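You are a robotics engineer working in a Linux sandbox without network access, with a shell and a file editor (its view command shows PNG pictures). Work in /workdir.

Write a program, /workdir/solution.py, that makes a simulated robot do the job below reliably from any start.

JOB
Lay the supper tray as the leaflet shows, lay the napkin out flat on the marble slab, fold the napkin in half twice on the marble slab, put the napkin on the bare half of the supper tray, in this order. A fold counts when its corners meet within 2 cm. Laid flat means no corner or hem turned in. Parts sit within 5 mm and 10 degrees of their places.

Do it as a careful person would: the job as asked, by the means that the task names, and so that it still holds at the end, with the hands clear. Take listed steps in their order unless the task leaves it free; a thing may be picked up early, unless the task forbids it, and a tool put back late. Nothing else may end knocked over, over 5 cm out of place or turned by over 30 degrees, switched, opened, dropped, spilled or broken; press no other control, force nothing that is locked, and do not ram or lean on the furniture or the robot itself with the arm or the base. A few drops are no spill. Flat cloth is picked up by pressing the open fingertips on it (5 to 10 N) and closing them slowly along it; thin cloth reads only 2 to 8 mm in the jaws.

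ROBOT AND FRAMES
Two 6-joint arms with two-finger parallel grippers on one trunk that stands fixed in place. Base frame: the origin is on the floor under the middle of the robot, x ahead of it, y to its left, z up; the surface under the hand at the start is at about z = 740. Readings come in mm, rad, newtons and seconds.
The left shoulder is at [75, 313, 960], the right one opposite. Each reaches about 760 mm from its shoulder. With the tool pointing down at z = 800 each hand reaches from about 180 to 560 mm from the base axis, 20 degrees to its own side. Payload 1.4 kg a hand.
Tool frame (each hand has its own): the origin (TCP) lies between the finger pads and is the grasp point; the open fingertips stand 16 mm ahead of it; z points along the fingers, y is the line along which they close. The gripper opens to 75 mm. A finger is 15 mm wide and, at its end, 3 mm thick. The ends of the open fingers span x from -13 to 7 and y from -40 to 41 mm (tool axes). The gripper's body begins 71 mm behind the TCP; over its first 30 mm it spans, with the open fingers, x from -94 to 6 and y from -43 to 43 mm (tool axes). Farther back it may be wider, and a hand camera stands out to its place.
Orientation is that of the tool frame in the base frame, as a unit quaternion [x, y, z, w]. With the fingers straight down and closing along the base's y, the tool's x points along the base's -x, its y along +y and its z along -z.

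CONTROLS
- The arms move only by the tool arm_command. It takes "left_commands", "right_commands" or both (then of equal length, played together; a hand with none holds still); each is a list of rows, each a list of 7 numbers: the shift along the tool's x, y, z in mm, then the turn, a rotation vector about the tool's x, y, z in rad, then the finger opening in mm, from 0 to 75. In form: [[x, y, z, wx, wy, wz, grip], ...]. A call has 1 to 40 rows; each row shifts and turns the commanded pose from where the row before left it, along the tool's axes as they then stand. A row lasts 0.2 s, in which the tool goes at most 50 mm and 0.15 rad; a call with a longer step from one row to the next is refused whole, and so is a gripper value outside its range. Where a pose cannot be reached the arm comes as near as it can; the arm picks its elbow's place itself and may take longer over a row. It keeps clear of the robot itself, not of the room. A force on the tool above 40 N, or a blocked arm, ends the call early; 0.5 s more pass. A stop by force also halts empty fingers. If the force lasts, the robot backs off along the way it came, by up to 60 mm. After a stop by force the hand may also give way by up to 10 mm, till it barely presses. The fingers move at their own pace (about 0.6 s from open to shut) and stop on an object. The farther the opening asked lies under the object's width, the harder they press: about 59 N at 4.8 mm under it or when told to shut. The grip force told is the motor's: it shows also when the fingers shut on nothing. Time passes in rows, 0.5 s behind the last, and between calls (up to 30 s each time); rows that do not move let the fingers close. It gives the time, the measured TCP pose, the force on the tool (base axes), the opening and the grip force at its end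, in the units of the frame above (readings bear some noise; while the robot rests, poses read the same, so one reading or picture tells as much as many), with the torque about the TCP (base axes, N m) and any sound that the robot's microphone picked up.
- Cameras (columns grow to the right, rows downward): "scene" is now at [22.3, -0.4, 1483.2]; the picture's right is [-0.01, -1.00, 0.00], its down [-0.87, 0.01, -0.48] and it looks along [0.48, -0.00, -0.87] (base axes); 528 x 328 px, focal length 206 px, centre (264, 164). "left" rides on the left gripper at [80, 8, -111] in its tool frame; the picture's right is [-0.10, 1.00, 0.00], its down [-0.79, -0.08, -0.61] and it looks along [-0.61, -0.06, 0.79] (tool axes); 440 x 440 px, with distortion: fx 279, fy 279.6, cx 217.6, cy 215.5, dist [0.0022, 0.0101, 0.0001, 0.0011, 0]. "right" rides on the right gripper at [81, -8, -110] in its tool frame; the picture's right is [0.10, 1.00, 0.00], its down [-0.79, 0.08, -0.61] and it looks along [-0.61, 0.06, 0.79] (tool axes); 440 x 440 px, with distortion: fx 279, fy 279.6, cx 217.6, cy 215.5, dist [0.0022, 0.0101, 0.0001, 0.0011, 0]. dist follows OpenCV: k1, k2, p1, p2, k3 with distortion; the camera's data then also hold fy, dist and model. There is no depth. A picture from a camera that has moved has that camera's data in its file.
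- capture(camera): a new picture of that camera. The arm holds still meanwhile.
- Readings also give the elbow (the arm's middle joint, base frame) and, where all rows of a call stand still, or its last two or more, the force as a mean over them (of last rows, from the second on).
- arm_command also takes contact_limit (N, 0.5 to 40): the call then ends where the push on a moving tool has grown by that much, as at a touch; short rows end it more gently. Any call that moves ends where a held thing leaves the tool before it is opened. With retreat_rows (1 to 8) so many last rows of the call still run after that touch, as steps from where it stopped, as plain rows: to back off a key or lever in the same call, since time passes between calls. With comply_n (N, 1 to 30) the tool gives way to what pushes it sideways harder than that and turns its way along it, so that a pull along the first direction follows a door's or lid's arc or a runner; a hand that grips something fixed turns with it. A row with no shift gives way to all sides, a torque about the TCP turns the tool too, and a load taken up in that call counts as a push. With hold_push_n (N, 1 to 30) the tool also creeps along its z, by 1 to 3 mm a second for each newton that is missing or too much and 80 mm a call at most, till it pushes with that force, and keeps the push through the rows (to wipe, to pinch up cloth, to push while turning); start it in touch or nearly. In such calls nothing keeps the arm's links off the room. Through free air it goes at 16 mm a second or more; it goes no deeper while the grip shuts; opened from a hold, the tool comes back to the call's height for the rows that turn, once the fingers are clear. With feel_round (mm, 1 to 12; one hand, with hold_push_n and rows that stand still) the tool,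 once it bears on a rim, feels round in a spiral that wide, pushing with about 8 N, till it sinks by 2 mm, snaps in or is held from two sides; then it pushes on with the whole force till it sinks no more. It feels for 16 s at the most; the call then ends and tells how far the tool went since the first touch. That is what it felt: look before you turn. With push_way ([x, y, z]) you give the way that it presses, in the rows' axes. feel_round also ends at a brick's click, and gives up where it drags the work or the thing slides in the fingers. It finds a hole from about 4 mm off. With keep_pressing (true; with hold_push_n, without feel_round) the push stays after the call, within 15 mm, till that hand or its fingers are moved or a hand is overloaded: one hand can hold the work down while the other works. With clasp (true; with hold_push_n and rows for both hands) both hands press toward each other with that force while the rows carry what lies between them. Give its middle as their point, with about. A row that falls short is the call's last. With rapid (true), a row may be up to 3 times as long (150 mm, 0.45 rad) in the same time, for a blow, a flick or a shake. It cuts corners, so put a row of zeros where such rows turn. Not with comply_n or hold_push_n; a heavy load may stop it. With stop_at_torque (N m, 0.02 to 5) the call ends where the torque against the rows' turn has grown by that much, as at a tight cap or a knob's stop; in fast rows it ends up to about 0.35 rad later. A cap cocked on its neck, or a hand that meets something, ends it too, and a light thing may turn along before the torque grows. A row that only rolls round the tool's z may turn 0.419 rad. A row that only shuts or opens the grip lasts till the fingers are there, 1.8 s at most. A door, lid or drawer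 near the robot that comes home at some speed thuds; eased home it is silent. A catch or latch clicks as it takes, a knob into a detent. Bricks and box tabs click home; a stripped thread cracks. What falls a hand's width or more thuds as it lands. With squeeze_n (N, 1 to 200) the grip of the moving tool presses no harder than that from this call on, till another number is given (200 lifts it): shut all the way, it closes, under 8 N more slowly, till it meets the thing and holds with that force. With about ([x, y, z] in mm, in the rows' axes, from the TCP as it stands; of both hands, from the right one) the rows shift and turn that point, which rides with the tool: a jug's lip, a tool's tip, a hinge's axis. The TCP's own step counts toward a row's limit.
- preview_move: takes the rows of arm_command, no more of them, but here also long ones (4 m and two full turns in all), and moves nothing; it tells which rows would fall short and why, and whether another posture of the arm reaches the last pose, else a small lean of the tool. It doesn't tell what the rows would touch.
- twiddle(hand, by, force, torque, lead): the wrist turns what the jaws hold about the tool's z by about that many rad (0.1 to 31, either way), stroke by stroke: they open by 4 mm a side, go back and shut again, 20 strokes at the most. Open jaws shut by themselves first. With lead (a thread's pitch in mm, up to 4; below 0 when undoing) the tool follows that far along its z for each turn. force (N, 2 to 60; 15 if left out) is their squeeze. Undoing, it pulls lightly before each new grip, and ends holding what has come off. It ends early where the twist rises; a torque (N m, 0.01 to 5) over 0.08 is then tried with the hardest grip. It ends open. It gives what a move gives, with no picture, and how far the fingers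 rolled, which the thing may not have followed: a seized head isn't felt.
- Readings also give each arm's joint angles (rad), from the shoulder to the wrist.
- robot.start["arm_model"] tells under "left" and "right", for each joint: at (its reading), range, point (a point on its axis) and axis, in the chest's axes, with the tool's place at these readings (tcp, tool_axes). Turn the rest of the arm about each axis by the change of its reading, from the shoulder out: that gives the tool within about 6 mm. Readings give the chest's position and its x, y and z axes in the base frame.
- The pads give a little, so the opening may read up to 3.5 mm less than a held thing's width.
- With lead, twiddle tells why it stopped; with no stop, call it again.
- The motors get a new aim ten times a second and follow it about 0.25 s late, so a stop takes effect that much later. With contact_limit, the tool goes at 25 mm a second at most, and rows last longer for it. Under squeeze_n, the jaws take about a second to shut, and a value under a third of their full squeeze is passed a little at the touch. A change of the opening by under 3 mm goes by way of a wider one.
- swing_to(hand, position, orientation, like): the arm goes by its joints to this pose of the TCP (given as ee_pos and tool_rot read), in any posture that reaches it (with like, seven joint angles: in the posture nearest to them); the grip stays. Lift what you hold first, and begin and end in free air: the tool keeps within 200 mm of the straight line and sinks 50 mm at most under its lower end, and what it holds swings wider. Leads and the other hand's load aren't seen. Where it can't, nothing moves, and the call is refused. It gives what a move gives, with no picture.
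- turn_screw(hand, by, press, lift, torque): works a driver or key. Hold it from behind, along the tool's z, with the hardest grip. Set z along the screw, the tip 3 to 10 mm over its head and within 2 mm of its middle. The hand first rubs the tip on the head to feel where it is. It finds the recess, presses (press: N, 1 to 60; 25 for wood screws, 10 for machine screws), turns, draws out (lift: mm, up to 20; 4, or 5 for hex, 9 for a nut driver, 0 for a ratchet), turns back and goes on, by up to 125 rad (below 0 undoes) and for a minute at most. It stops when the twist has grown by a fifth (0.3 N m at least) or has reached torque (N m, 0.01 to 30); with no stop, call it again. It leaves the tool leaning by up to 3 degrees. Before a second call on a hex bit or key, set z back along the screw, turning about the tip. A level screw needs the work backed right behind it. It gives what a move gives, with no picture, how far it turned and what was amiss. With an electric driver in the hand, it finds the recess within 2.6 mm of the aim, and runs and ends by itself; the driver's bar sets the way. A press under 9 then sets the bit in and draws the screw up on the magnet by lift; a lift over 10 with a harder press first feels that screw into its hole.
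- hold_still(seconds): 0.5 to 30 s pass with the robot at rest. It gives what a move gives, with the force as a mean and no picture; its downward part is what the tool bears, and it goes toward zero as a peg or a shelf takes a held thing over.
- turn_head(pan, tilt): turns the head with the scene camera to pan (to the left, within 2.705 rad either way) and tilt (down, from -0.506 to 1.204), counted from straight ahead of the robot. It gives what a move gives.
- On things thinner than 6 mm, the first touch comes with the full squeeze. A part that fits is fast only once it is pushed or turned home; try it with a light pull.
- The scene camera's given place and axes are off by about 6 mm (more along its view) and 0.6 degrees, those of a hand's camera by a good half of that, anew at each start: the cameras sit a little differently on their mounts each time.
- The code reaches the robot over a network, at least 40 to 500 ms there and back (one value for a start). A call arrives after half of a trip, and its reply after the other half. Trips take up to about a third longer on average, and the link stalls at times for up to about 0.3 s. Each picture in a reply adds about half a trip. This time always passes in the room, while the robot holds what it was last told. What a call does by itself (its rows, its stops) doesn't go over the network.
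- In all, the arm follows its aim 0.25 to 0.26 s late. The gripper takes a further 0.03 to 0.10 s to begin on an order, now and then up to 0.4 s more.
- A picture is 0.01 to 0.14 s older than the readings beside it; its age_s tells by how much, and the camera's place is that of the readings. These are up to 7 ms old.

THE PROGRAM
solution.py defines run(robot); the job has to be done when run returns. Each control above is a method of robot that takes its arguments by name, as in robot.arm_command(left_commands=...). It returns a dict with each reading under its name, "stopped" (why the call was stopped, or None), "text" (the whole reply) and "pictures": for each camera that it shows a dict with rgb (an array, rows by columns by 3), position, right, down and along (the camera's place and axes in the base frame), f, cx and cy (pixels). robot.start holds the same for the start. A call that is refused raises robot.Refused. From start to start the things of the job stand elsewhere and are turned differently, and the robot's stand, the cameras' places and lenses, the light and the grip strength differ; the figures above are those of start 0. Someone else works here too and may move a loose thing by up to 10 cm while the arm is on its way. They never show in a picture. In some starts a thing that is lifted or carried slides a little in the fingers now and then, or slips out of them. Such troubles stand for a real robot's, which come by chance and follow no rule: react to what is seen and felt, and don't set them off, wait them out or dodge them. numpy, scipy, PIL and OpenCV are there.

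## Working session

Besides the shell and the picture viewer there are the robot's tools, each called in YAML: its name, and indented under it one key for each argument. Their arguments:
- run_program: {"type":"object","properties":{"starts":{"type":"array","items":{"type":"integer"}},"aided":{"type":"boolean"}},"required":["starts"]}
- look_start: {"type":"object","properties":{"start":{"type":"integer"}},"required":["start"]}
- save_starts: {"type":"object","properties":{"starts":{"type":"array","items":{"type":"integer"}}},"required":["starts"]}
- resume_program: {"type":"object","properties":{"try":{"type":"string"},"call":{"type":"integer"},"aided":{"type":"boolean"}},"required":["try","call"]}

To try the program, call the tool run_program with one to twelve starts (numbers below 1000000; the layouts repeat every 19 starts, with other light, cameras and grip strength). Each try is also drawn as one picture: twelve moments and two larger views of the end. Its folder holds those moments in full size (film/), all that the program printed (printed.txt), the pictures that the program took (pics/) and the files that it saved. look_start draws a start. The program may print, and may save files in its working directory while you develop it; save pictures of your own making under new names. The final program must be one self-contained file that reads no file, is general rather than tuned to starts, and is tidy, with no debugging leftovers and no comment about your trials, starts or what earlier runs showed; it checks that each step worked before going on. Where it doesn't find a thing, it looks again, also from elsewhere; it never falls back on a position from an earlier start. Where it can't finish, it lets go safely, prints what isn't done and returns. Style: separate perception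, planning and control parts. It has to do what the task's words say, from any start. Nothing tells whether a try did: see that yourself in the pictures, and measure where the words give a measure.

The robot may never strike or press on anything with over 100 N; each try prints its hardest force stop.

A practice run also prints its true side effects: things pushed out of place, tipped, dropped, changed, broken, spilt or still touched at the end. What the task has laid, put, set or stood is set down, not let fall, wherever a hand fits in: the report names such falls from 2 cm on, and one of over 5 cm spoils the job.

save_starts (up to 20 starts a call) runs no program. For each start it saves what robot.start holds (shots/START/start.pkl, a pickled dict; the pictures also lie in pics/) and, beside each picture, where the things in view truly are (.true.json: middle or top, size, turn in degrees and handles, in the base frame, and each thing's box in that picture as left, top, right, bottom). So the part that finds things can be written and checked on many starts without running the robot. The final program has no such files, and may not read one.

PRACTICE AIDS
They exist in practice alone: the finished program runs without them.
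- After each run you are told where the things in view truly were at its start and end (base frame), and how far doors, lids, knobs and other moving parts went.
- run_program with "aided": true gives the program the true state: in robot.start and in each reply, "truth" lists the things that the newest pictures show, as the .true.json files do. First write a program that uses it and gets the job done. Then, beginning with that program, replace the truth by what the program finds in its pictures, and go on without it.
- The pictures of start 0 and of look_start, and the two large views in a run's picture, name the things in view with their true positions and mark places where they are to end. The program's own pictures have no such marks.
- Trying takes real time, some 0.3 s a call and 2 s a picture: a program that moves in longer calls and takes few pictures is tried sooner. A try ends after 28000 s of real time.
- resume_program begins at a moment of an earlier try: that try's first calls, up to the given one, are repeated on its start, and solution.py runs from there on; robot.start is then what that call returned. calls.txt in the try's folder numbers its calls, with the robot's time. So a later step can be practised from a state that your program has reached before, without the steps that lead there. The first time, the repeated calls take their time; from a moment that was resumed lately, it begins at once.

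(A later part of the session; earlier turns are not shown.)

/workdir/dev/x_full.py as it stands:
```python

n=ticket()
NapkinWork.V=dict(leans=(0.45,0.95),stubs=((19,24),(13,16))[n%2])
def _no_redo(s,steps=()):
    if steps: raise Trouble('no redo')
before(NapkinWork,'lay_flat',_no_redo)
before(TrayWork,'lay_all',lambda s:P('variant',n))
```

```bash
cd /workdir; ls dev tmp/v051; wc -l dev/p*.py tmp/v051/p*.py; cat b.sh
```

```text
dev:
ba.py
bundle.py
cache.py
devlog.py
ed.py
f1.py
fake.py
fake2.py
fit.py
fit2.py
fl.py
fr.py
g.sh
kin0.py
lag.py
land.py
lays.py
lg.py
ov.py
oz.py
p0_geometry.py
p1_views.py
p2_things.py
p3_napkin.py
p4_planning.py
p5_a_itemplan.py
p5_clothplan.py
p6_control.py
p7_hands.py
p8_items.py
p9_cloth.py
p9z_job.py
pv.py
pz.py
reg.py
reg2.py
rel.py
resid.py
sets.py
st.py
stiff.py
stops.py
sv.py
t_drag.py
t_elev.py
t_even.py
t_f1.py
t_f2.py
t_fan.py
t_find.py
t_flip.py
t_g.py
t_gap.py
t_h.py
t_hang.py
t_hold.py
t_i.py
t_items.py
t_m.py
t_m2.py
t_m3.py
t_mot.py
t_mot2.py
t_on.py
t_p2.py
t_p3.py
t_plan.py
t_plan2.py
t_prof.py
t_rot.py
t_rw.py
t_seat.py
t_st.py
t_table.py
t_top.py
t_top2.py
t_top3.py
t_tr.py
t_tr2.py
t_tr3.py
t_tray.py
t_tray2.py
t_ver.py
t_ver2.py
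t_w.py
t_y.py
t_y2.py
vw.py
wp.py
wq.py
x_base.py
x_cal.py
x_close.py
x_cloth.py
x_clothlib.py
x_f2.py
x_full.py
x_hang.py
x_items.py
x_lib2.py
x_meas.py
x_pin.py
x_prev.py
x_shuf.py

tmp/v051:
fake.py
p0_geometry.py
p1_views.py
p2_things.py
p3_napkin.py
p4_planning.py
p5_a_itemplan.py
p5_clothplan.py
p6_control.py
p7_hands.py
p8_items.py
p9_cloth.py
p9z_job.py
x_full.py
   284 dev/p0_geometry.py
   271 dev/p1_views.py
   325 dev/p2_things.py
   227 dev/p3_napkin.py
   127 dev/p4_planning.py
    91 dev/p5_a_itemplan.py
   110 dev/p5_clothplan.py
   178 dev/p6_control.py
   179 dev/p7_hands.py
   244 dev/p8_items.py
   364 dev/p9_cloth.py
    57 dev/p9z_job.py
    14 dev/pv.py
    21 dev/pz.py
   284 tmp/v051/p0_geometry.py
   271 tmp/v051/p1_views.py
   325 tmp/v051/p2_things.py
   227 tmp/v051/p3_napkin.py
   127 tmp/v051/p4_planning.py
    91 tmp/v051/p5_a_itemplan.py
   110 tmp/v051/p5_clothplan.py
   178 tmp/v051/p6_control.py
   178 tmp/v051/p7_hands.py
   244 tmp/v051/p8_items.py
   358 tmp/v051/p9_cloth.py
    57 tmp/v051/p9z_job.py
  4942 total
cd /workdir/dev; cat p[0-9]*.py x_base.py "$@" devlog.py > ../solution.py; python3 -m py_compile ../solution.py; date
rm -rf /workdir/tmp/lock*
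```

```bash
cd /workdir; cat tmp/v051/p9_cloth.py
```

```text
# ======================================================================================
# The job: the napkin
# ======================================================================================

STUB = 30.0             # this much of a pinched hem stands between the fingers
TAUT = 9.0              # each hand is told to go this much farther than a held hem lets it


class NapkinWork:
    """Corners are counted anticlockwise from the near right one."""

    def __init__(self, hands, table, tray):
        self.hands, self.slab, self.tray = hands, table.slab.middle, tray
        self.turned, self.mishaps = False, 0
        board_edge = table.board.middle[1] - np.abs(table.board.axes[1]) @ table.board.half
        left = min(self.slab[1] + 15, self.slab[1] / 2 + 112, board_edge - 160)
        self.middle = at_height([max(402, self.slab[0] - 42), max(left, self.slab[1] - 45)], TABLE_Z)

    def look(self, middle=None, half=(165, 165)):
        """Looks where the napkin should be; if it isn't all there, looks again where it is seen."""
        hands, middle = self.hands, self.middle if middle is None else middle
        for _ in range(2):
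            hands.park(hands.right)
            points = middle + np.array(combinations(*np.outer(half, np.linspace(-1, 1, 7)), [0])).T
            views = hands.look_at(hands.left, points, 130 + 1.45 * max(half), 0)
            self.views = views  #D
            try:
                self.napkin = Napkin(views, middle, self.tray)
                if self.napkin.all_seen:
                    break
            except Trouble:
                middle = at_height(self.slab - [0, 110, 0], TABLE_Z)
                self.napkin = Napkin(hands.look_over(middle - [220, 380, 0], middle + [220, 380, 0]), middle, self.tray, 420)
            P('AGAIN', self.napkin.middle - middle)  #D
            middle = at_height(self.napkin.middle, middle[2])
        return self.napkin

    def plan_hems(self, takes, laters, bite=28.0, dip=0.5):
        """Pinches for the left hand or for both. A take is a corner, its neighbour, and the distance from the corner.

        The inner finger comes down a bite from the hem; after a mishap the pinch is varied."""
        bite, dip, further = np.array([bite, dip, 0]) + [(0, 0, 0), (0, 0, 4), (4, -1, 8), (-3, 1.5, 0)][self.mishaps % 4]
        hems = [self.napkin.hem_point(corner, toward, distance + further) for corner, toward, distance in takes]
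        wishes = [(point + (bite / 2 - 6) * inward, inward, later) for (point, inward), later in zip(hems, laters)]
        return self.hands.plan_touches(self.hands.both[:len(takes)], wishes, pinch_track(bite + 12, bite / 2 - 1, dip))

    def lay_down(self, arm):
        hands, closing = self.hands, way(heading(arm.axes()[:, 1]))
        outward = closing * np.sign(closing @ (arm.tips() - self.napkin.middle))
        if arm.tips()[2] > TABLE_Z + 60:
            outward = unit([-1, 0.7 if arm is hands.left else -0.7, 0])
            hands.park(hands.other(arm))
            hands.carry([arm], [[(self.middle + d * outward + z * UP, arm.axes())] for d, z in ((-60, 240), (130, 12))], 20)
        hands.let_go([arm], outward)

    def put_down(self):
        """After a mishap: a hand that still holds cloth lays it down, and both hands rise."""
        for arm in sorted(self.hands.both, key=Arm.holds):
            if arm.holds():
                with suppress(Trouble):
                    self.lay_down(arm)
            if arm.holds() or arm.tips()[2] < TABLE_Z + 65:
                arm.set_grip([15, 30, 45])
                with suppress(Trouble):
                    self.hands.shift([arm], 55 * UP, 12)

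    def draw_out(self):
        """Pulls the crumpled napkin by its far left part, so that two corners lie apart and within reach."""
        hands, arms, napkin = self.hands, [self.hands.left], self.napkin
        inward = unit(napkin.middle - napkin.corners[2])
        point = napkin.corners[2] + 30 * inward
        hands.pinch(arms, hands.plan_touches(arms, [(point, inward, None)], pinch_track(50, 1, 0), 1))
        pull = self.middle + [70, 112, 0] - point
        hands.glide(arms, [0.1 * pull + 20 * UP, 0.95 * pull + 20 * UP, pull], 15)
        hands.glide(arms, [30 * UP, 80 * UP], 10, [15, 30, 45])

    def plan_spread(self, first, second, insets):
        chord = wrap(heading(self.napkin.corners[first] - self.napkin.corners[second]) - np.pi / 2)
        takes = [(first, second, insets[0]), (second, first, insets[1])]
        inwards = np.array([heading(self.napkin.hem_point(*take)[1]) for take in takes])
        turns = -chord - wrap(inwards - chord, np.pi)
        laters = [(self.middle + [-120, y, 0], angle, 0) for y, angle in zip((110, -110), inwards + turns)]
        return self.plan_hems(takes, laters), turns, NAPKIN_SIDE - sum(insets)

    def spread(self):
        """Lifts the napkin by two corners, lets it hang with a taut hem and lays it down toward the robot."""
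        hands, arms, middle = self.hands, self.hands.both, self.middle
        plan, turns, width = self.choose_spread()
        starts, held = hands.pinch(arms, plan)
        between, centre = starts[0] - starts[1], starts.mean(0)
        chord, half = wrap(heading(between) - np.pi / 2), norm(between) / 2 + 4

        def station(point, share=1.0):
            across = half * way((1 - share) * chord + np.pi / 2)
            return [(point + side * across, about(UP, share * turned) @ axes) for side, turned, axes in zip((1, -1), turns, held)]

        above, hang = at_height(centre + 70 * unit(self.napkin.middle - centre), 880), middle + [80, 0, 300]
        hands.carry(arms, [station(above, 0), station(at_height((above + middle) / 2, 980), 0.4),
                           station(middle + [20, 0, 290], 0.8), station(hang)], 25)
        while (arms[1].miss() - arms[0].miss())[1] / 2 < TAUT - 2 and half < width / 2 + TAUT:
            half = min(half + 8, width / 2 + TAUT)
            hands.carry(arms, [station(hang)], 6)
        path = [(168, 295), (166, 266), (105, 242), (22, 158), (-58, 78), (-122, 10)]
        hands.carry(arms, [station(middle + [x, 0, z]) for x, z in path], 15)
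        hands.let_go(arms, way(np.pi), length=37)
        self.turned = self.napkin.area > 0.6 * NAPKIN_SIDE ** 2

    def turn_hem_out(self):
        """Both hands scoop the near hem outward, where it has fallen back over the cloth."""
        hems = [self.napkin.hem_point(*take) for take in ((3, 0, 40), (0, 3, 40))]
        depths = np.clip((NAPKIN_SIDE - self.napkin.sides()[[2, 0]]) / 2 + 24, 36, 50)
        self.hands.smooth(self.hands.both, [(point + depth * inward, -inward) for (point, inward), depth in zip(hems, depths)], SCOOP)

    def stroke(self, point, outward, *manner):
        """Strokes with the nearer hand, or with the other if that one can't."""
        for arm in self.hands.nearer_first(point):
            try:
                self.hands.park(self.hands.other(arm))
                return self.hands.smooth([arm], [(point, outward)], *manner)
            except Trouble as trouble:
                P("TROUBLE stroke", trouble)  #D
                self.put_down()

    def iron_corner(self, corner, dent):
        (point, first), (_, second) = [self.napkin.hem_point(corner, (corner + side) % 4, 0) for side in (1, -1)]
        inward = unit(first + second)
        self.stroke(point + max(48, 1.6 * dent + 12) * inward, -inward)

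    def iron_corners(self):
        for corner, dent in enumerate(self.napkin.dents()[0]):
            if dent > 12:
                self.iron_corner(corner, dent)

    def lay_flat(self, steps=()):
        steps, self.turned = list(steps), False
        for _ in range(14):
            napkin = self.look()
            right, far, left, near = napkin.sides() / NAPKIN_SIDE
            if self.turned and napkin.is_spread() and steps[-2:] != [self.iron_corners] * 2:
                if napkin.dents()[0].max() < (20 if steps[-1] == self.iron_corners else 12):
                    return
                steps.append(self.iron_corners)
            elif self.mishaps and norm(napkin.middle - self.middle) > 70 / self.mishaps and steps[-1] != self.centre:
                steps.append(self.centre)
            elif not steps or napkin.area < 0.6 * NAPKIN_SIDE ** 2 and steps[-3:] == [self.spread] * 3:
                steps.append(self.draw_out)
            elif min(far, near) > 0.92 and 0.76 < min(right, left) < 0.93 and steps[-2:] != [self.turn_hem_out] * 2:
                steps.append(self.turn_hem_out)
            else:
                steps.append(self.spread)
            P("STEP", steps[-1].__name__)  #D
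            self.attempt(steps[-1])
        raise Trouble("the napkin doesn't lie flat")

    def slide(self, shift):
        """Presses both fingertips on the napkin's leading side and draws it along."""
        napkin, ahead = self.napkin, unit(shift)
        point = napkin.middle + 0.55 * min(((napkin.hull - napkin.middle) @ ahead).max(), 160) * ahead
        P('SLIDE', shift)  #D
        self.hands.smooth([self.hands.left], [(point, ahead)], np.array([[0, 0, 0, 50], [norm(shift), 0, 0, 50]]))

    def centre(self):
        self.slide(self.middle - self.napkin.middle)

    def attempt(self, step):
        try:
            step()
            self.mishaps = 0
        except Trouble as trouble:
            P("TROUBLE", trouble, [a.stopped for a in self.hands.both])  #D
            self.mishaps += 1
            self.put_down()
        return not self.mishaps

    def choose_spread(self):
        napkin = self.napkin
        crumpled = napkin.area < 0.6 * NAPKIN_SIDE ** 2
        for first, second in [(3, 0), (1, 0), (0, 1)] if crumpled else [(1, 0), (0, 1), (3, 0)]:
            try:
                return self.plan_spread(first, second, (32, 12) if crumpled else (12, 12))
            except Trouble:
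                continue
        raise Trouble("no two corners are within reach")

    def fold(self, arms, takes, lift, drag, bite, dip, stubs, aside, height, lean):
        """Takes an edge over to the opposite one, and follows that one if it slides meanwhile."""
        hands, napkin = self.hands, self.napkin
        sources, goals = np.swapaxes([napkin.counterparts(*take) for take in takes], 0, 1)
        ahead = unit((goals - sources).sum(0))
        across, sides = np.cross(UP, ahead), np.linspace(1, -1, len(arms))[:, None] * (len(arms) - 1)
        laters = [(goal - (drag + 20) * ahead + 20 * UP, heading(ahead), 2) for goal in goals]
        starts, held = hands.pinch(arms, self.plan_hems(takes, laters, bite, dip))
        if max(arm.opening for arm in arms) > 5.5:
            raise Trouble("the cloth is wedged between the fingertips")
        if len(arms) == 1 and arms[0].opening < 1.85 and self.mishaps < 2:
            raise Trouble("the fingers hold one layer only")
        held = [about(UP, wrap(heading(ahead) - heading(axes[:, 1]), np.pi)) @ axes for axes in held]
        aside += (starts + [arm.miss() for arm in arms] - sources).mean(0) @ across
        P('ASIDE', round(aside, 1), round(bite))  #D

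        def go(ends, forward, *path, step=10):
            hands.carry(arms, [[(end + d * forward + z * UP, about(np.cross(UP, forward), share * lean) @ axes)
                                for end, axes in zip(ends, held)] for d, z, share in path], step)

        def follow(views, known):
            return [napkin.motion([view], ahead, *motion) for view, motion in zip(views, known)]

        def landing():
            ends = np.array([spin @ goal + shift for goal, (spin, shift) in zip(goals, motions)])
            leftward = unit(ends[0] - ends[-1] + motions[0][0] @ across)
            forward = np.cross(leftward, UP)
            return ends.mean(0) + (sides * half + aside) * leftward - np.outer(stubs, forward), forward

        go(starts + TAUT * sides * across, ahead, *lift)
        views = [arm.look() for arm in arms]
        motions = follow(views, [napkin.motion(views, ahead, np.eye(3), -drag * ahead, 7.5 + drag / 2.4)] * len(arms))
        watched(napkin, motions, goals, arms)  #D
        if len(arms) == 1 and napkin.still_lies(views[0], takes[0][0]):
            go(starts, ahead, (30, 50, 0), (0, 11, 0))
            hands.let_go(arms, -ahead, 10)
            raise Trouble("a layer of the napkin stayed behind")
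        half = norm(arms[0].tips() + arms[0].miss() - arms[-1].tips() - arms[-1].miss()) / 2 + 2
        if len(arms) == 2:
            go(starts + TAUT * sides * across, ahead, (0, 112, 0), (-8, 93, 0))     # lays the cloth back down beyond its middle
        free = NAPKIN_SIDE / 2 - STUB
        go(*landing(), (4 - free, free - 7 * len(arms), 0.2), (-0.55 * free, 0.78 * free, 0.55), (-0.27 * free, 0.43 * free, 0.9))
        motions = follow([arm.look() for arm in arms], motions)
        watched(napkin, motions, goals, arms)  #D
        ends, forward = landing()
        go(ends, forward, (-10, height + 10, 1), (-3, height, 1), (0, height, 1), step=5)
        for arm in arms:
            arm.settle(1.5, 3)
        hands.let_slip(arms, forward)
        return ends + np.outer(stubs, forward), forward

    def fold_away(self):
        """The first fold: both hands take the near hem to the far one."""
        hands, self.flat = self.hands, self.napkin.weave
        lacking = at_height([258, self.tray.pose[0][1] + 148, 0] - self.napkin.frame()[[0, 3]].min(0), 0)
        if lacking.max() > 18:
            self.slide(np.maximum(lacking, 0))
            self.look()
        hems, forward = self.fold(hands.both, [(3, 0, 19), (0, 3, 13)], lift=[(0, 25, 0), (0, 80, 0), (0, 160, 0), (15, 124, 0)],
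                                  drag=92, bite=29, dip=0.5, stubs=(19, 35), aside=5.5, height=17, lean=0)
        self.attempt(lambda: hands.smooth(hands.both, [(hem - 60 * forward + UP, forward) for hem in hems]))
        self.look(hems.mean(0) - 70 * forward, (95, 165))
        P('STAGE fold1')  #D

    def fold_hanging(self):
        """The first fold: both hands pinch up the napkin's middle line, let it hang in halves and lay it down."""
        hands, arms, self.flat = self.hands, self.hands.both, self.napkin.weave
        hems = [self.napkin.hem_point(*side, NAPKIN_SIDE / 2 + 1) for side in ((3, 2), (0, 1))]
        points = [point + 14 * inward for point, inward in hems]
        ahead = np.cross(unit(points[0] - points[1]), UP)
        wishes = [(point, ahead, (point + 30 * ahead + 100 * UP, heading(ahead), 0.5)) for point in points]
        starts, held = hands.pinch(arms, hands.plan_touches(arms, wishes, pinch_track(self.V['open'], 0, 0)), 9)
        [arm.look() for arm in arms]  #D
        ends = starts + np.outer([TAUT, -TAUT], np.cross(UP, ahead))
        for path in ((0, 25), (0, 84), (30, 140), (88, 140)), ((85, 128), (10, 110)), ((-45, 80), (-96, 12)):
            hands.carry(arms, [[(end + d * ahead + z * UP, axes) for end, axes in zip(ends, held)] for d, z in path], 12)
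            [arm.look() for arm in arms], plog('hung', tp(arms))  #D
        hands.let_go(arms, -ahead, 12, 34)
        self.look(self.napkin.middle - 48 * ahead, (95, 165))
        P('STAGE fold1')  #D

    def hang_out(self):
        """Lifts the halved napkin by its fold, so that a turned hem drops out, and lays it down again."""
        hands, arms = self.hands, self.hands.both
        hems = [self.napkin.hem_point(*take) for take in ((3, 0, 18), (0, 3, 18))]
        plan = hands.plan_touches(arms, [(point + 5 * inward, inward, None) for point, inward in hems], pinch_track(42, 17, 1.5))
        starts, held = hands.pinch(arms, plan, 9)
        ahead = unit(hems[0][1] + hems[1][1])
        ends = starts + np.outer([TAUT, -TAUT], np.cross(UP, ahead))
        path = (0, 25), (25, 84), (84, 150), (160, 150), (158, 128), (97, 104), (50, 60), (0, 12)
        hands.carry(arms, [[(end + d * ahead + z * UP, axes) for end, axes in zip(ends, held)] for d, z in path], 12)
        hands.let_go(arms, -ahead, 12, 34)
        self.look(self.napkin.middle, (95, 165))
        P('STAGE fold1')  #D

    def fold_leftward(self):
        """The second fold: the left hand takes both layers of the right edge to the left one."""
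        right, _, left, _ = self.napkin.sides()
        bite = self.V['bite']  #D
        (hem,), forward = self.fold([self.hands.left], [(0, 1, min(right, left + 8) - 61)], lift=[(0, 25, 0), (30, 62, 0), (80, 85, 0)],
                                    drag=9, bite=bite, dip=2, stubs=(bite - 2.5,), aside=-4.5, height=25, lean=1.1)
        self.look(hem - 70 * forward, (95, 95))
        P('STAGE fold2')  #D
        self.iron_open_corner()

    def iron_open_corner(self):
        napkin = self.napkin
        point, inward = napkin.hem_point(2, 3, 25)
        outward = unit(0.6 * np.cross(UP, inward) - inward)
        for distance in (115, 55) if napkin.evenness(2, 65, 85) < 0.27 else (60,):
            self.stroke(point - distance * outward + 2 * UP, outward)
        self.look(napkin.middle + 15 * outward, (95, 95))
        P('STAGE ironed', self.napkin.is_folded(2))  #D

    def even_up(self):
        """Works the top layer outward where it stays short of the lower ones."""
        for _ in range(3):
            gap, point, inward = max((self.napkin.shortfall(toward, self.flat) for toward in (1, 3)), key=lambda found: found[0])
            if not 13 < gap < 45:
                break
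            plog('even', round(gap), np.round(inward[:2]))  #D
            self.stroke(point + (gap + 11 - min(gap, 18) / 2) * inward + UP, -inward, shuffle_track(min(gap, 18)), 9)
            self.look(self.napkin.middle, (95, 95))
            P('STAGE even')  #D

    def move_to_tray(self):
        """Takes the folded napkin by its closed corner and draws it over the tray's rim."""
        hands, arms, frame, bare = self.hands, [self.hands.left], self.napkin.frame(), self.tray.point([-58, 5, 0])
        inward, ahead = unit(frame[2] - frame[0]), way(-0.75 * np.pi)
        wish = frame[0] + 13 * inward, inward, (bare, heading(-ahead), 0)
        (start,), (held,) = hands.pinch(arms, hands.plan_touches(arms, [wish], pinch_track(48, 24, 2), 10))
        held = about(UP, wrap(heading(-ahead) - heading(inward))) @ held
        goal = at_height(bare + 73 * ahead, TABLE_Z)
        bend = goal - 70 * ahead + 46 * UP
        for point in [start + [0, -20, 40], bend + [0, 120, 0], bend, goal + 20 * UP]:
            if point[1] < start[1] or point[2] < TABLE_Z + 30:
                hands.carry(arms, [[(point, held)]], 12)
                plog('carried', tp(arms))  #D
        hands.let_go(arms, ahead, 19, 30)

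    def fold_twice(self):
        steps = []
        for _ in range(12):
            napkin = self.napkin
            if napkin.is_folded(2):
                return self.even_up()
            if napkin.is_spread():
                steps.append(self.fold_away)
            elif napkin.misshape(1) < 45:
                even = napkin.is_folded(1) or steps.count(self.hang_out) > 1
                steps.append(self.fold_leftward if even else self.hang_out)
            elif napkin.area > 0.4 * NAPKIN_SIDE ** 2:
                self.lay_flat([self.fold_away])
                continue
            elif steps.count(self.iron_open_corner) < 2:
                steps.append(self.iron_open_corner)
            else:
                break
            if not self.attempt(steps[-1]):
                self.look(napkin.middle)
        raise Trouble("the napkin's corners don't meet")

    def put_on(self, tray):
        self.tray, bare = tray, tray.point([-64, 0, TRAY_FLOOR])
        self.look(self.napkin.middle, (95, 95))
        for _ in range(4):
            moved = self.attempt(self.move_to_tray)
            napkin = self.look(bare if moved else self.napkin.middle, (95, 95))
            P('STAGE tray', napkin.middle - bare, napkin.sides())  #D
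            if np.abs(napkin.middle - bare)[:2].max() < 30:
                return
        raise Trouble("the napkin isn't on the tray's bare half")
```

```bash
cd /workdir; cat tmp/v051/p5_clothplan.py; cat dev/p9z_job.py; cat tmp/v051/x_full.py; cat dev/x_cloth.py dev/x_base.py
```

```text
# ======================================================================================
# Planning: hands on the cloth
# ======================================================================================

PINCH_OPENING = 40.0


def pinch_track(opening=PINCH_OPENING, slide=13.0, dip=0.5):
    """A track has rows of: the hand's way ahead, its rise, the lean that lowers the hind finger, and the opening."""
    return np.array([[0, 0, dip / opening, opening], [slide, 0, dip / opening, 0]])


def shuffle_track(gap):
    """The front finger stands on a lower layer that shows by this gap; the hind one draws the top layer toward it."""
    opening, closing = gap + 13, gap + 4
    return np.array([[0, 0, 0, opening], [closing / 2, 0, 0, opening - closing]])


STROKE = np.array([[0, 0, 0.05, 0], [9, 0, 0.05, 10], [45, 0, 0.05, 70]])
SCOOP = np.array([[0, 0, 0.03, 0], [11, 0, 0.03, 17], [21, 6, 0.3, 38], [31, 6, 0.22, 55], [41, 1, 0.04, 73]])


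def touch_options(model, point, ahead, later, track, solids, weight):
    """Costs and motor angles (hovering, just above, along the track) of the ways to touch at a point, best first.

    The fingers are to move along ahead. later is a place where they must be able to move along another heading,
    that heading, and the cost of having to lean otherwise there."""
    pleat = heading(ahead) + np.pi / 2
    yaw, tilt = combinations(pleat + np.radians(np.arange(-180, 180, 7.5)), np.radians(np.arange(-20, 50, 5.0)))
    stops = np.vstack([track[0], track[0], track, track[-1]])
    stops[[0, 1, -1], 1] += 14
    axes = about(way(pleat + wrap(yaw - pleat, np.pi))[:, None], -stops[:, 2]) @ tool_axes(yaw, tilt)[:, None]
    places = point + stops[:, :2] @ [ahead, UP] - axes @ TIPS
    places[:, 0] -= 52 * axes[:, 0, :, 2]
    q, good = model.solve(places, axes)
    cost = np.abs(tilt) + tilt ** 2 + 0.15 * q[:, 1, 5] ** 2 + weight * np.abs(wrap(yaw - pleat, np.pi))
    if later is not None:
        place, later_yaw = later[0], yaw + later[1] - heading(ahead)
        then, reached = model.solve(place - tool_axes(later_yaw, tilt) @ TIPS, tool_axes(later_yaw, tilt))
        roll = wrap(later_yaw - model.kin.bearing(place))
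        cost = cost + 4 * np.maximum(np.abs(roll) - 1.85, 0) + later[2] * ~(reached & (then[:, 2] > 0.75) & (tilt > -0.1))
    q, cost = q[good.all(1), :-1], cost[good.all(1)]
    room = np.min([arm_clearance(model, q[:, k], opening, solids) for k, opening in enumerate(stops[:-1, 3])], 0)
    order = np.argsort(np.where(room > 3, cost, np.inf))[:(room > 3).sum()]
    return cost[order], q[order]


def best_together(models, options):
    """The cheapest of each arm's options such that the arms stay well apart; None if there is none."""
    if not all(len(cost) for cost, _ in options):
        return None
    if len(models) == 1:
        return [options[0][1][0]]
    coarse = np.r_[0, 1, 28:30, 30:39:2, 39:42, 44:55]
    (first, radii), (second, _) = [model.balls(q[:150], PINCH_OPENING, False) for model, (_, q) in zip(models, options)]
    first, second, radii = first[..., coarse, :], second[..., coarse, :], radii[coarse]
    costs = options[0][0][:150, None] + options[1][0][:150]
    order, best, choice = np.argsort(costs, axis=None), np.inf, None
    for start in range(0, len(order), 300):
        a, b = np.unravel_index(order[start:start + 300], costs.shape)
        if costs[a[0], b[0]] >= best:
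            break
        spare = gap_between(first[a], radii, second[b], radii).min(1) - ARM_GAP
        total = costs[a, b] + np.where(spare > 6, np.maximum(30 - spare, 0) / 60, np.inf)
        if total.min() < best:
            best, choice = total.min(), [options[0][1][a[total.argmin()]], options[1][1][b[total.argmin()]]]
    return choice


def plan_touches(models, wishes, track, solids, weight=3.0):
    """Each arm's motor angles, and the openings, for wishes of a point, a way ahead and a later need."""
    found = best_together(models, [touch_options(model, *wish, track, solids, weight) for model, wish in zip(models, wishes)])
    if not found:
        raise Trouble("the napkin can't be reached there")
    return found, track[:, 3]


def plan_carry(models, starts, stations, solids, step):
    """Paths that take the fingertips through stations (a point and wanted axes for each hand), leaning as needed."""
    twist, lean, aside = combinations(np.radians([-90, -60, -40, -25, -12, 0, 12, 25, 40, 60, 90]),
                                      np.radians(np.arange(-36, 79, 6)), np.radians([-30, -15, 0, 15, 30]))
    paths = [[q] for q in starts]
    for station in stations:
        options = []
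        for model, path, (point, wanted) in zip(models, paths, station):
            place, before = model.pose(path[-1])
            bearing = model.kin.bearing(point)
            axes = about(way(bearing), aside) @ about(way(bearing - np.pi / 2), lean) @ about(UP, twist) @ wanted
            spin = turn_vector(before.T @ axes)
            share = np.array([[1 / 3], [2 / 3], [1.0]])
            axes = before @ turn(spin[:, None] * share)
            tips = place + before @ TIPS
            q, good = model.solve(tips + (point - tips) * share - axes @ TIPS, axes)
            cost = 1.3 * np.abs(twist) + 0.6 * np.hypot(lean, aside) + 0.3 * norm(spin) + 2 * np.maximum(0.75 - q[:, -1, 2], 0)
            q, cost = q[good.all(1)], cost[good.all(1)]
            cost = cost + np.where(arm_clearance(model, q, PINCH_OPENING, solids).min(1) > 4, 0, np.inf)
            order = np.argsort(cost)[:np.isfinite(cost).sum()]
            options.append((cost[order], q[order]))
        found = best_together(models, options)
        if not found:
            P("carry", np.round(station[0][0]), [len(c) for c, _ in options])  #D
            raise Trouble("the napkin can't be carried there")
        ends = [q[-1] for q in found]
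        lines = [np.array([path[-1], *straight_path(model, path[-1], [model.pose(end)], step)])
                 for model, path, end in zip(models, paths, ends)]
        for path, line in zip(paths, lines):
            path += list(resample(line, np.arange(len(line)), max(map(len, lines)))[1:])
    return [path[1:] for path in paths]


# ======================================================================================
# The job as a whole
# ======================================================================================

# The first pictures: the hand's bearing, reach, height, roll, tilt and opening.
SURVEY = {"right": [(45, 300, 985, 0, 0, 75), (30, 400, 930, 60, 0, 75), (60, 380, 985, -20, 15, 0), (75, 380, 960, -70, 0, 75),
                    (55, 330, 930, 20, -8, 0), (15, 280, 985, 40, 0, 75), (0, 260, 985, 0, 0, 75)],
          "left": [(70, 250, 985, 0, 0, 0), (52, 370, 985, -10, 12, 0), (40, 390, 950, -75, 0, 75), (30, 250, 985, 0, 0, 0),
                   (15, 380, 985, 0, 15, 0), (-5, 400, 930, 70, 0, 75), (-25, 250, 985, 0, 0, 0), (-45, 400, 950, 50, 0, 75),
                   (-25, 340, 890, 0, -15, 75), (10, 330, 990, -60, 0, 75)]}


def survey(hands):
    """Looks over the table with both hands and calibrates the arms by these pictures."""
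    calibration, views = Calibration([arm.model for arm in hands.both]), []
    hands.travel(hands.left, hands.polar(hands.left, *SURVEY["left"][0][:5]), 0)
    for arm in (hands.right, hands.left):
        own = []
        for *pose, opening in SURVEY[arm.side]:
            hands.travel(arm, hands.polar(arm, *pose), opening)
            own.append(arm.look())
            calibration.add(own[-1])
        calibration.tips[arm.side] = find_fingertips([view for view in own if view.opening > 70])
        arm.model.white = find_white(own)
        views += own
    calibration.solve()
    table = Table(views)
    calibration.decks = [table.board, Box(table.tray.middle - 7 * UP, [160, 105, 4], table.tray.axes)]
    calibration.solve((2, 1.2, 0.8, 0.6, 0.6, 0.6))
    DEV.note('models', **{a.side: dict(errors=a.model.errors) for a in hands.both})  #D
    return Table(views), views


def run(robot):
    hands = Hands(robot)
    undone = ["lay the tray", "lay the napkin flat", "fold it twice", "put it on the tray", "check the tray"]
    try:
        table, views = survey(hands)
        tray_work = TrayWork(hands, table, views)
        tray_work.lay_all()
        undone.pop(0)
        napkin_work = NapkinWork(hands, table, tray_work.tray)
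        napkin_work.lay_flat()
        undone.pop(0)
        napkin_work.fold_twice()
        undone.pop(0)
        tray_work.check_all()
        napkin_work.put_on(tray_work.tray)
        undone.pop(0)
        tray_work.check_all()
    except (Trouble, robot.Refused) as trouble:
        print(f"Not done: {', '.join(undone)} ({trouble})")
    finally:
        hands.withdraw()
    finish(hands, tray_work)  #D

n=ticket()
NapkinWork.V=dict(bite=39,open=(60,68)[n//2%2])
if n%2==0: NapkinWork.fold_away=NapkinWork.fold_hanging
def _no_redo(s,steps=()):
    if steps: raise Trouble('no redo')
before(NapkinWork,'lay_flat',_no_redo)
before(TrayWork,'lay_all',lambda s:P('variant',n))

def run(robot):
    H,W=setup(robot);P('variant',n);W.lay_flat();W.fold_twice();W.put_on(W.tray);quiet(H)

def P(*a):
    print(DEV.calls(),*a,file=open('out.txt','a'))
def begin(robot,resume=None):
    truth()
    if robot.start['time_s']<1:
        H=Hands(robot);H.table,H.views=survey(H);return H
    import pickle
    now=robot.start;Lg=pickle.load(open(f'/workdir/runs/{resume}/log.pkl','rb'));robot.start=Lg[0][2];H=Hands(robot)
    for p in robot.start['pictures'].values(): p['rgb']=cv2.imdecode(p['rgb'],1)
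    for a in H.both:
        a.read(now);a.aim=a.q;a.grip=a.opening if a.opening>4 else 0.
        a.model.errors=[kw for n,kw,r in Lg if n=='note:models'][-1][a.side]['errors']
    for l in Lg[:40]: TR.update({t['name']:t for t in l[2].get('truth') or [] if t['name'] not in TR})
    return H
TR={}
def truth():
    TR.update({t['name']:t for t in DEV.truth or []});return TR
def ticket():
    import os
    for n in range(99):
        try: os.mkdir(f'/workdir/tmp/lock{n}');return n
        except FileExistsError: pass
def nap(): return truth().get('napkin',dict(own_corners=[[0,0,740]]*4,lies_open=0,top_z=0))
def cors(): return np.array(nap()['own_corners'])
def plog(*t): P(*t,cors().ravel().astype(int)-[0,0,740]*4,nap()['lies_open'],nap()['top_z'])
def after(cls,name,f):
    old=getattr(cls,name)
    def new(s,*a,**k):
        r=old(s,*a,**k);f(s,r,*a);return r
    new.__name__=name;setattr(cls,name,new)
def quiet(H):
    try:
        for a,b in((H.left,20),(H.right,0)): H.travel(a,H.polar(a,b,430,1250,0,120))
    except Exception as e: P('quiet',e)
def yaw_of(x): return int(np.degrees(wrap(heading(x.axes()[:,1])-np.pi/2)))
def tp(arms): return np.array([a.tips()+a.miss()-[0,0,740] for a in arms]).ravel().round().astype(int)
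def before(cls,name,f):
    old=getattr(cls,name)
    def new(s,*a,**k):
        f(s,*a);return old(s,*a,**k)
    new.__name__=name;setattr(cls,name,new)
after(Hands,'pinch',lambda s,r,arms,*a:plog('pinch',[(float(x.opening),yaw_of(x),int(np.degrees(np.arcsin(-x.pose()[1][2,0])))) for x in arms],tp(arms)))
def looked(s,r,*a):
    DEV.note('napkin',count=len(s.views),slab=a[0] if a and a[0] is not None else s.middle);plog('LOOK',round(r.area/288**2,2),r.sides().astype(int),r.weave.count,np.round(r.dents()).ravel().astype(int) if r.weave.is_whole() else '');r.true=cors()
after(NapkinWork,'look',looked)
before(Hands,'let_go',lambda s,arms,*a:plog('landed',tp(arms),[yaw_of(a) for a in arms],np.round([a.miss() for a in arms]).ravel()))
before(Hands,'glide',lambda s,arms,o,*a:plog('swept',tp(arms)) if np.ravel(o[0])[2]==25 else 0)
after(Hands,'smooth',lambda s,r,*a:plog('smoothed'))
def watched(N,motions,goals,arms):
    o=[]
    for g,(R,t) in zip(goals,motions):
        k=norm(N.true-g).argmin();o+=list((R@N.true[k]+t-cors()[k])[:2])
    plog('watch',np.round(o).astype(int),tp(arms))
NM=dict(cup='pudding cup',bottle='cream bottle',shaker='cinnamon shaker',spoon='pudding spoon')
def tc(item):
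    t=truth()[NM[item.name]];return np.array(t['centre'])+(0 if item.stands else 28.5*way(np.radians(t['yaw'])))
def ie(item,pose): return f"err {pose[0]-tc(item)} tilt {np.degrees(np.arccos(pose[1][2,2])):.0f}/{truth()[NM[item.name]]['tilt']}"
def ts(item):
    t=truth()['supper tray'];return (tc(item)-t['centre'])@about(UP,np.radians(t['yaw']+90))+[0,0,12]-item.seat
def se(item,target): return f"seen {item.pose[0]-target[0]} true {ts(item)}"

def side(H,c):
    try:
        q=plan_close_view(H.left.model,H.left.aim,c,[],[],H.room(H.left,75));H.travel(H.left,q[0],75);H.left.look()
    except Exception as e: P('side',e)
def setup(robot,resume=None):
    H=begin(robot,resume)
    if not hasattr(H,'table'):
        T=truth();t=np.array(T['supper tray']['centre']);tb=H.table=Table.__new__(Table);B=Box
        tb.tray=B(t,[170,115,11]);tb.slab=B(t+[15,330,-12],[200,200,0]);tb.board=B(at_height(T['serving board']['centre'],745),[135,80,5],about(UP,np.radians(T['serving board']['yaw']+90)));tb.leaflet=B(t+[350,330,120],[148,210,1],about([0,1,0],-1.1));tb.wall=B(t+[0,1125,0],[2000,200,2000]);tb.unknown=B(t-[0,830,0],[600,500,160])
    items=make_items();tray=Tray(H.table.tray,items)
    H.solids=[i.solid(tray.seat(i)) for i in items]+tray.solids()+H.table.solids()
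    return H,NapkinWork(H,H.table,tray)
after(NapkinWork,'lay_flat',lambda *a:P('STAGE flat'))
def finish(H,W):
    for it in W.items*bool(TR): P('END',it.name,ts(it),truth()[NM[it.name]]['tilt'],truth()[NM[it.name]]['yaw'])
    if TR: quiet(H)
```

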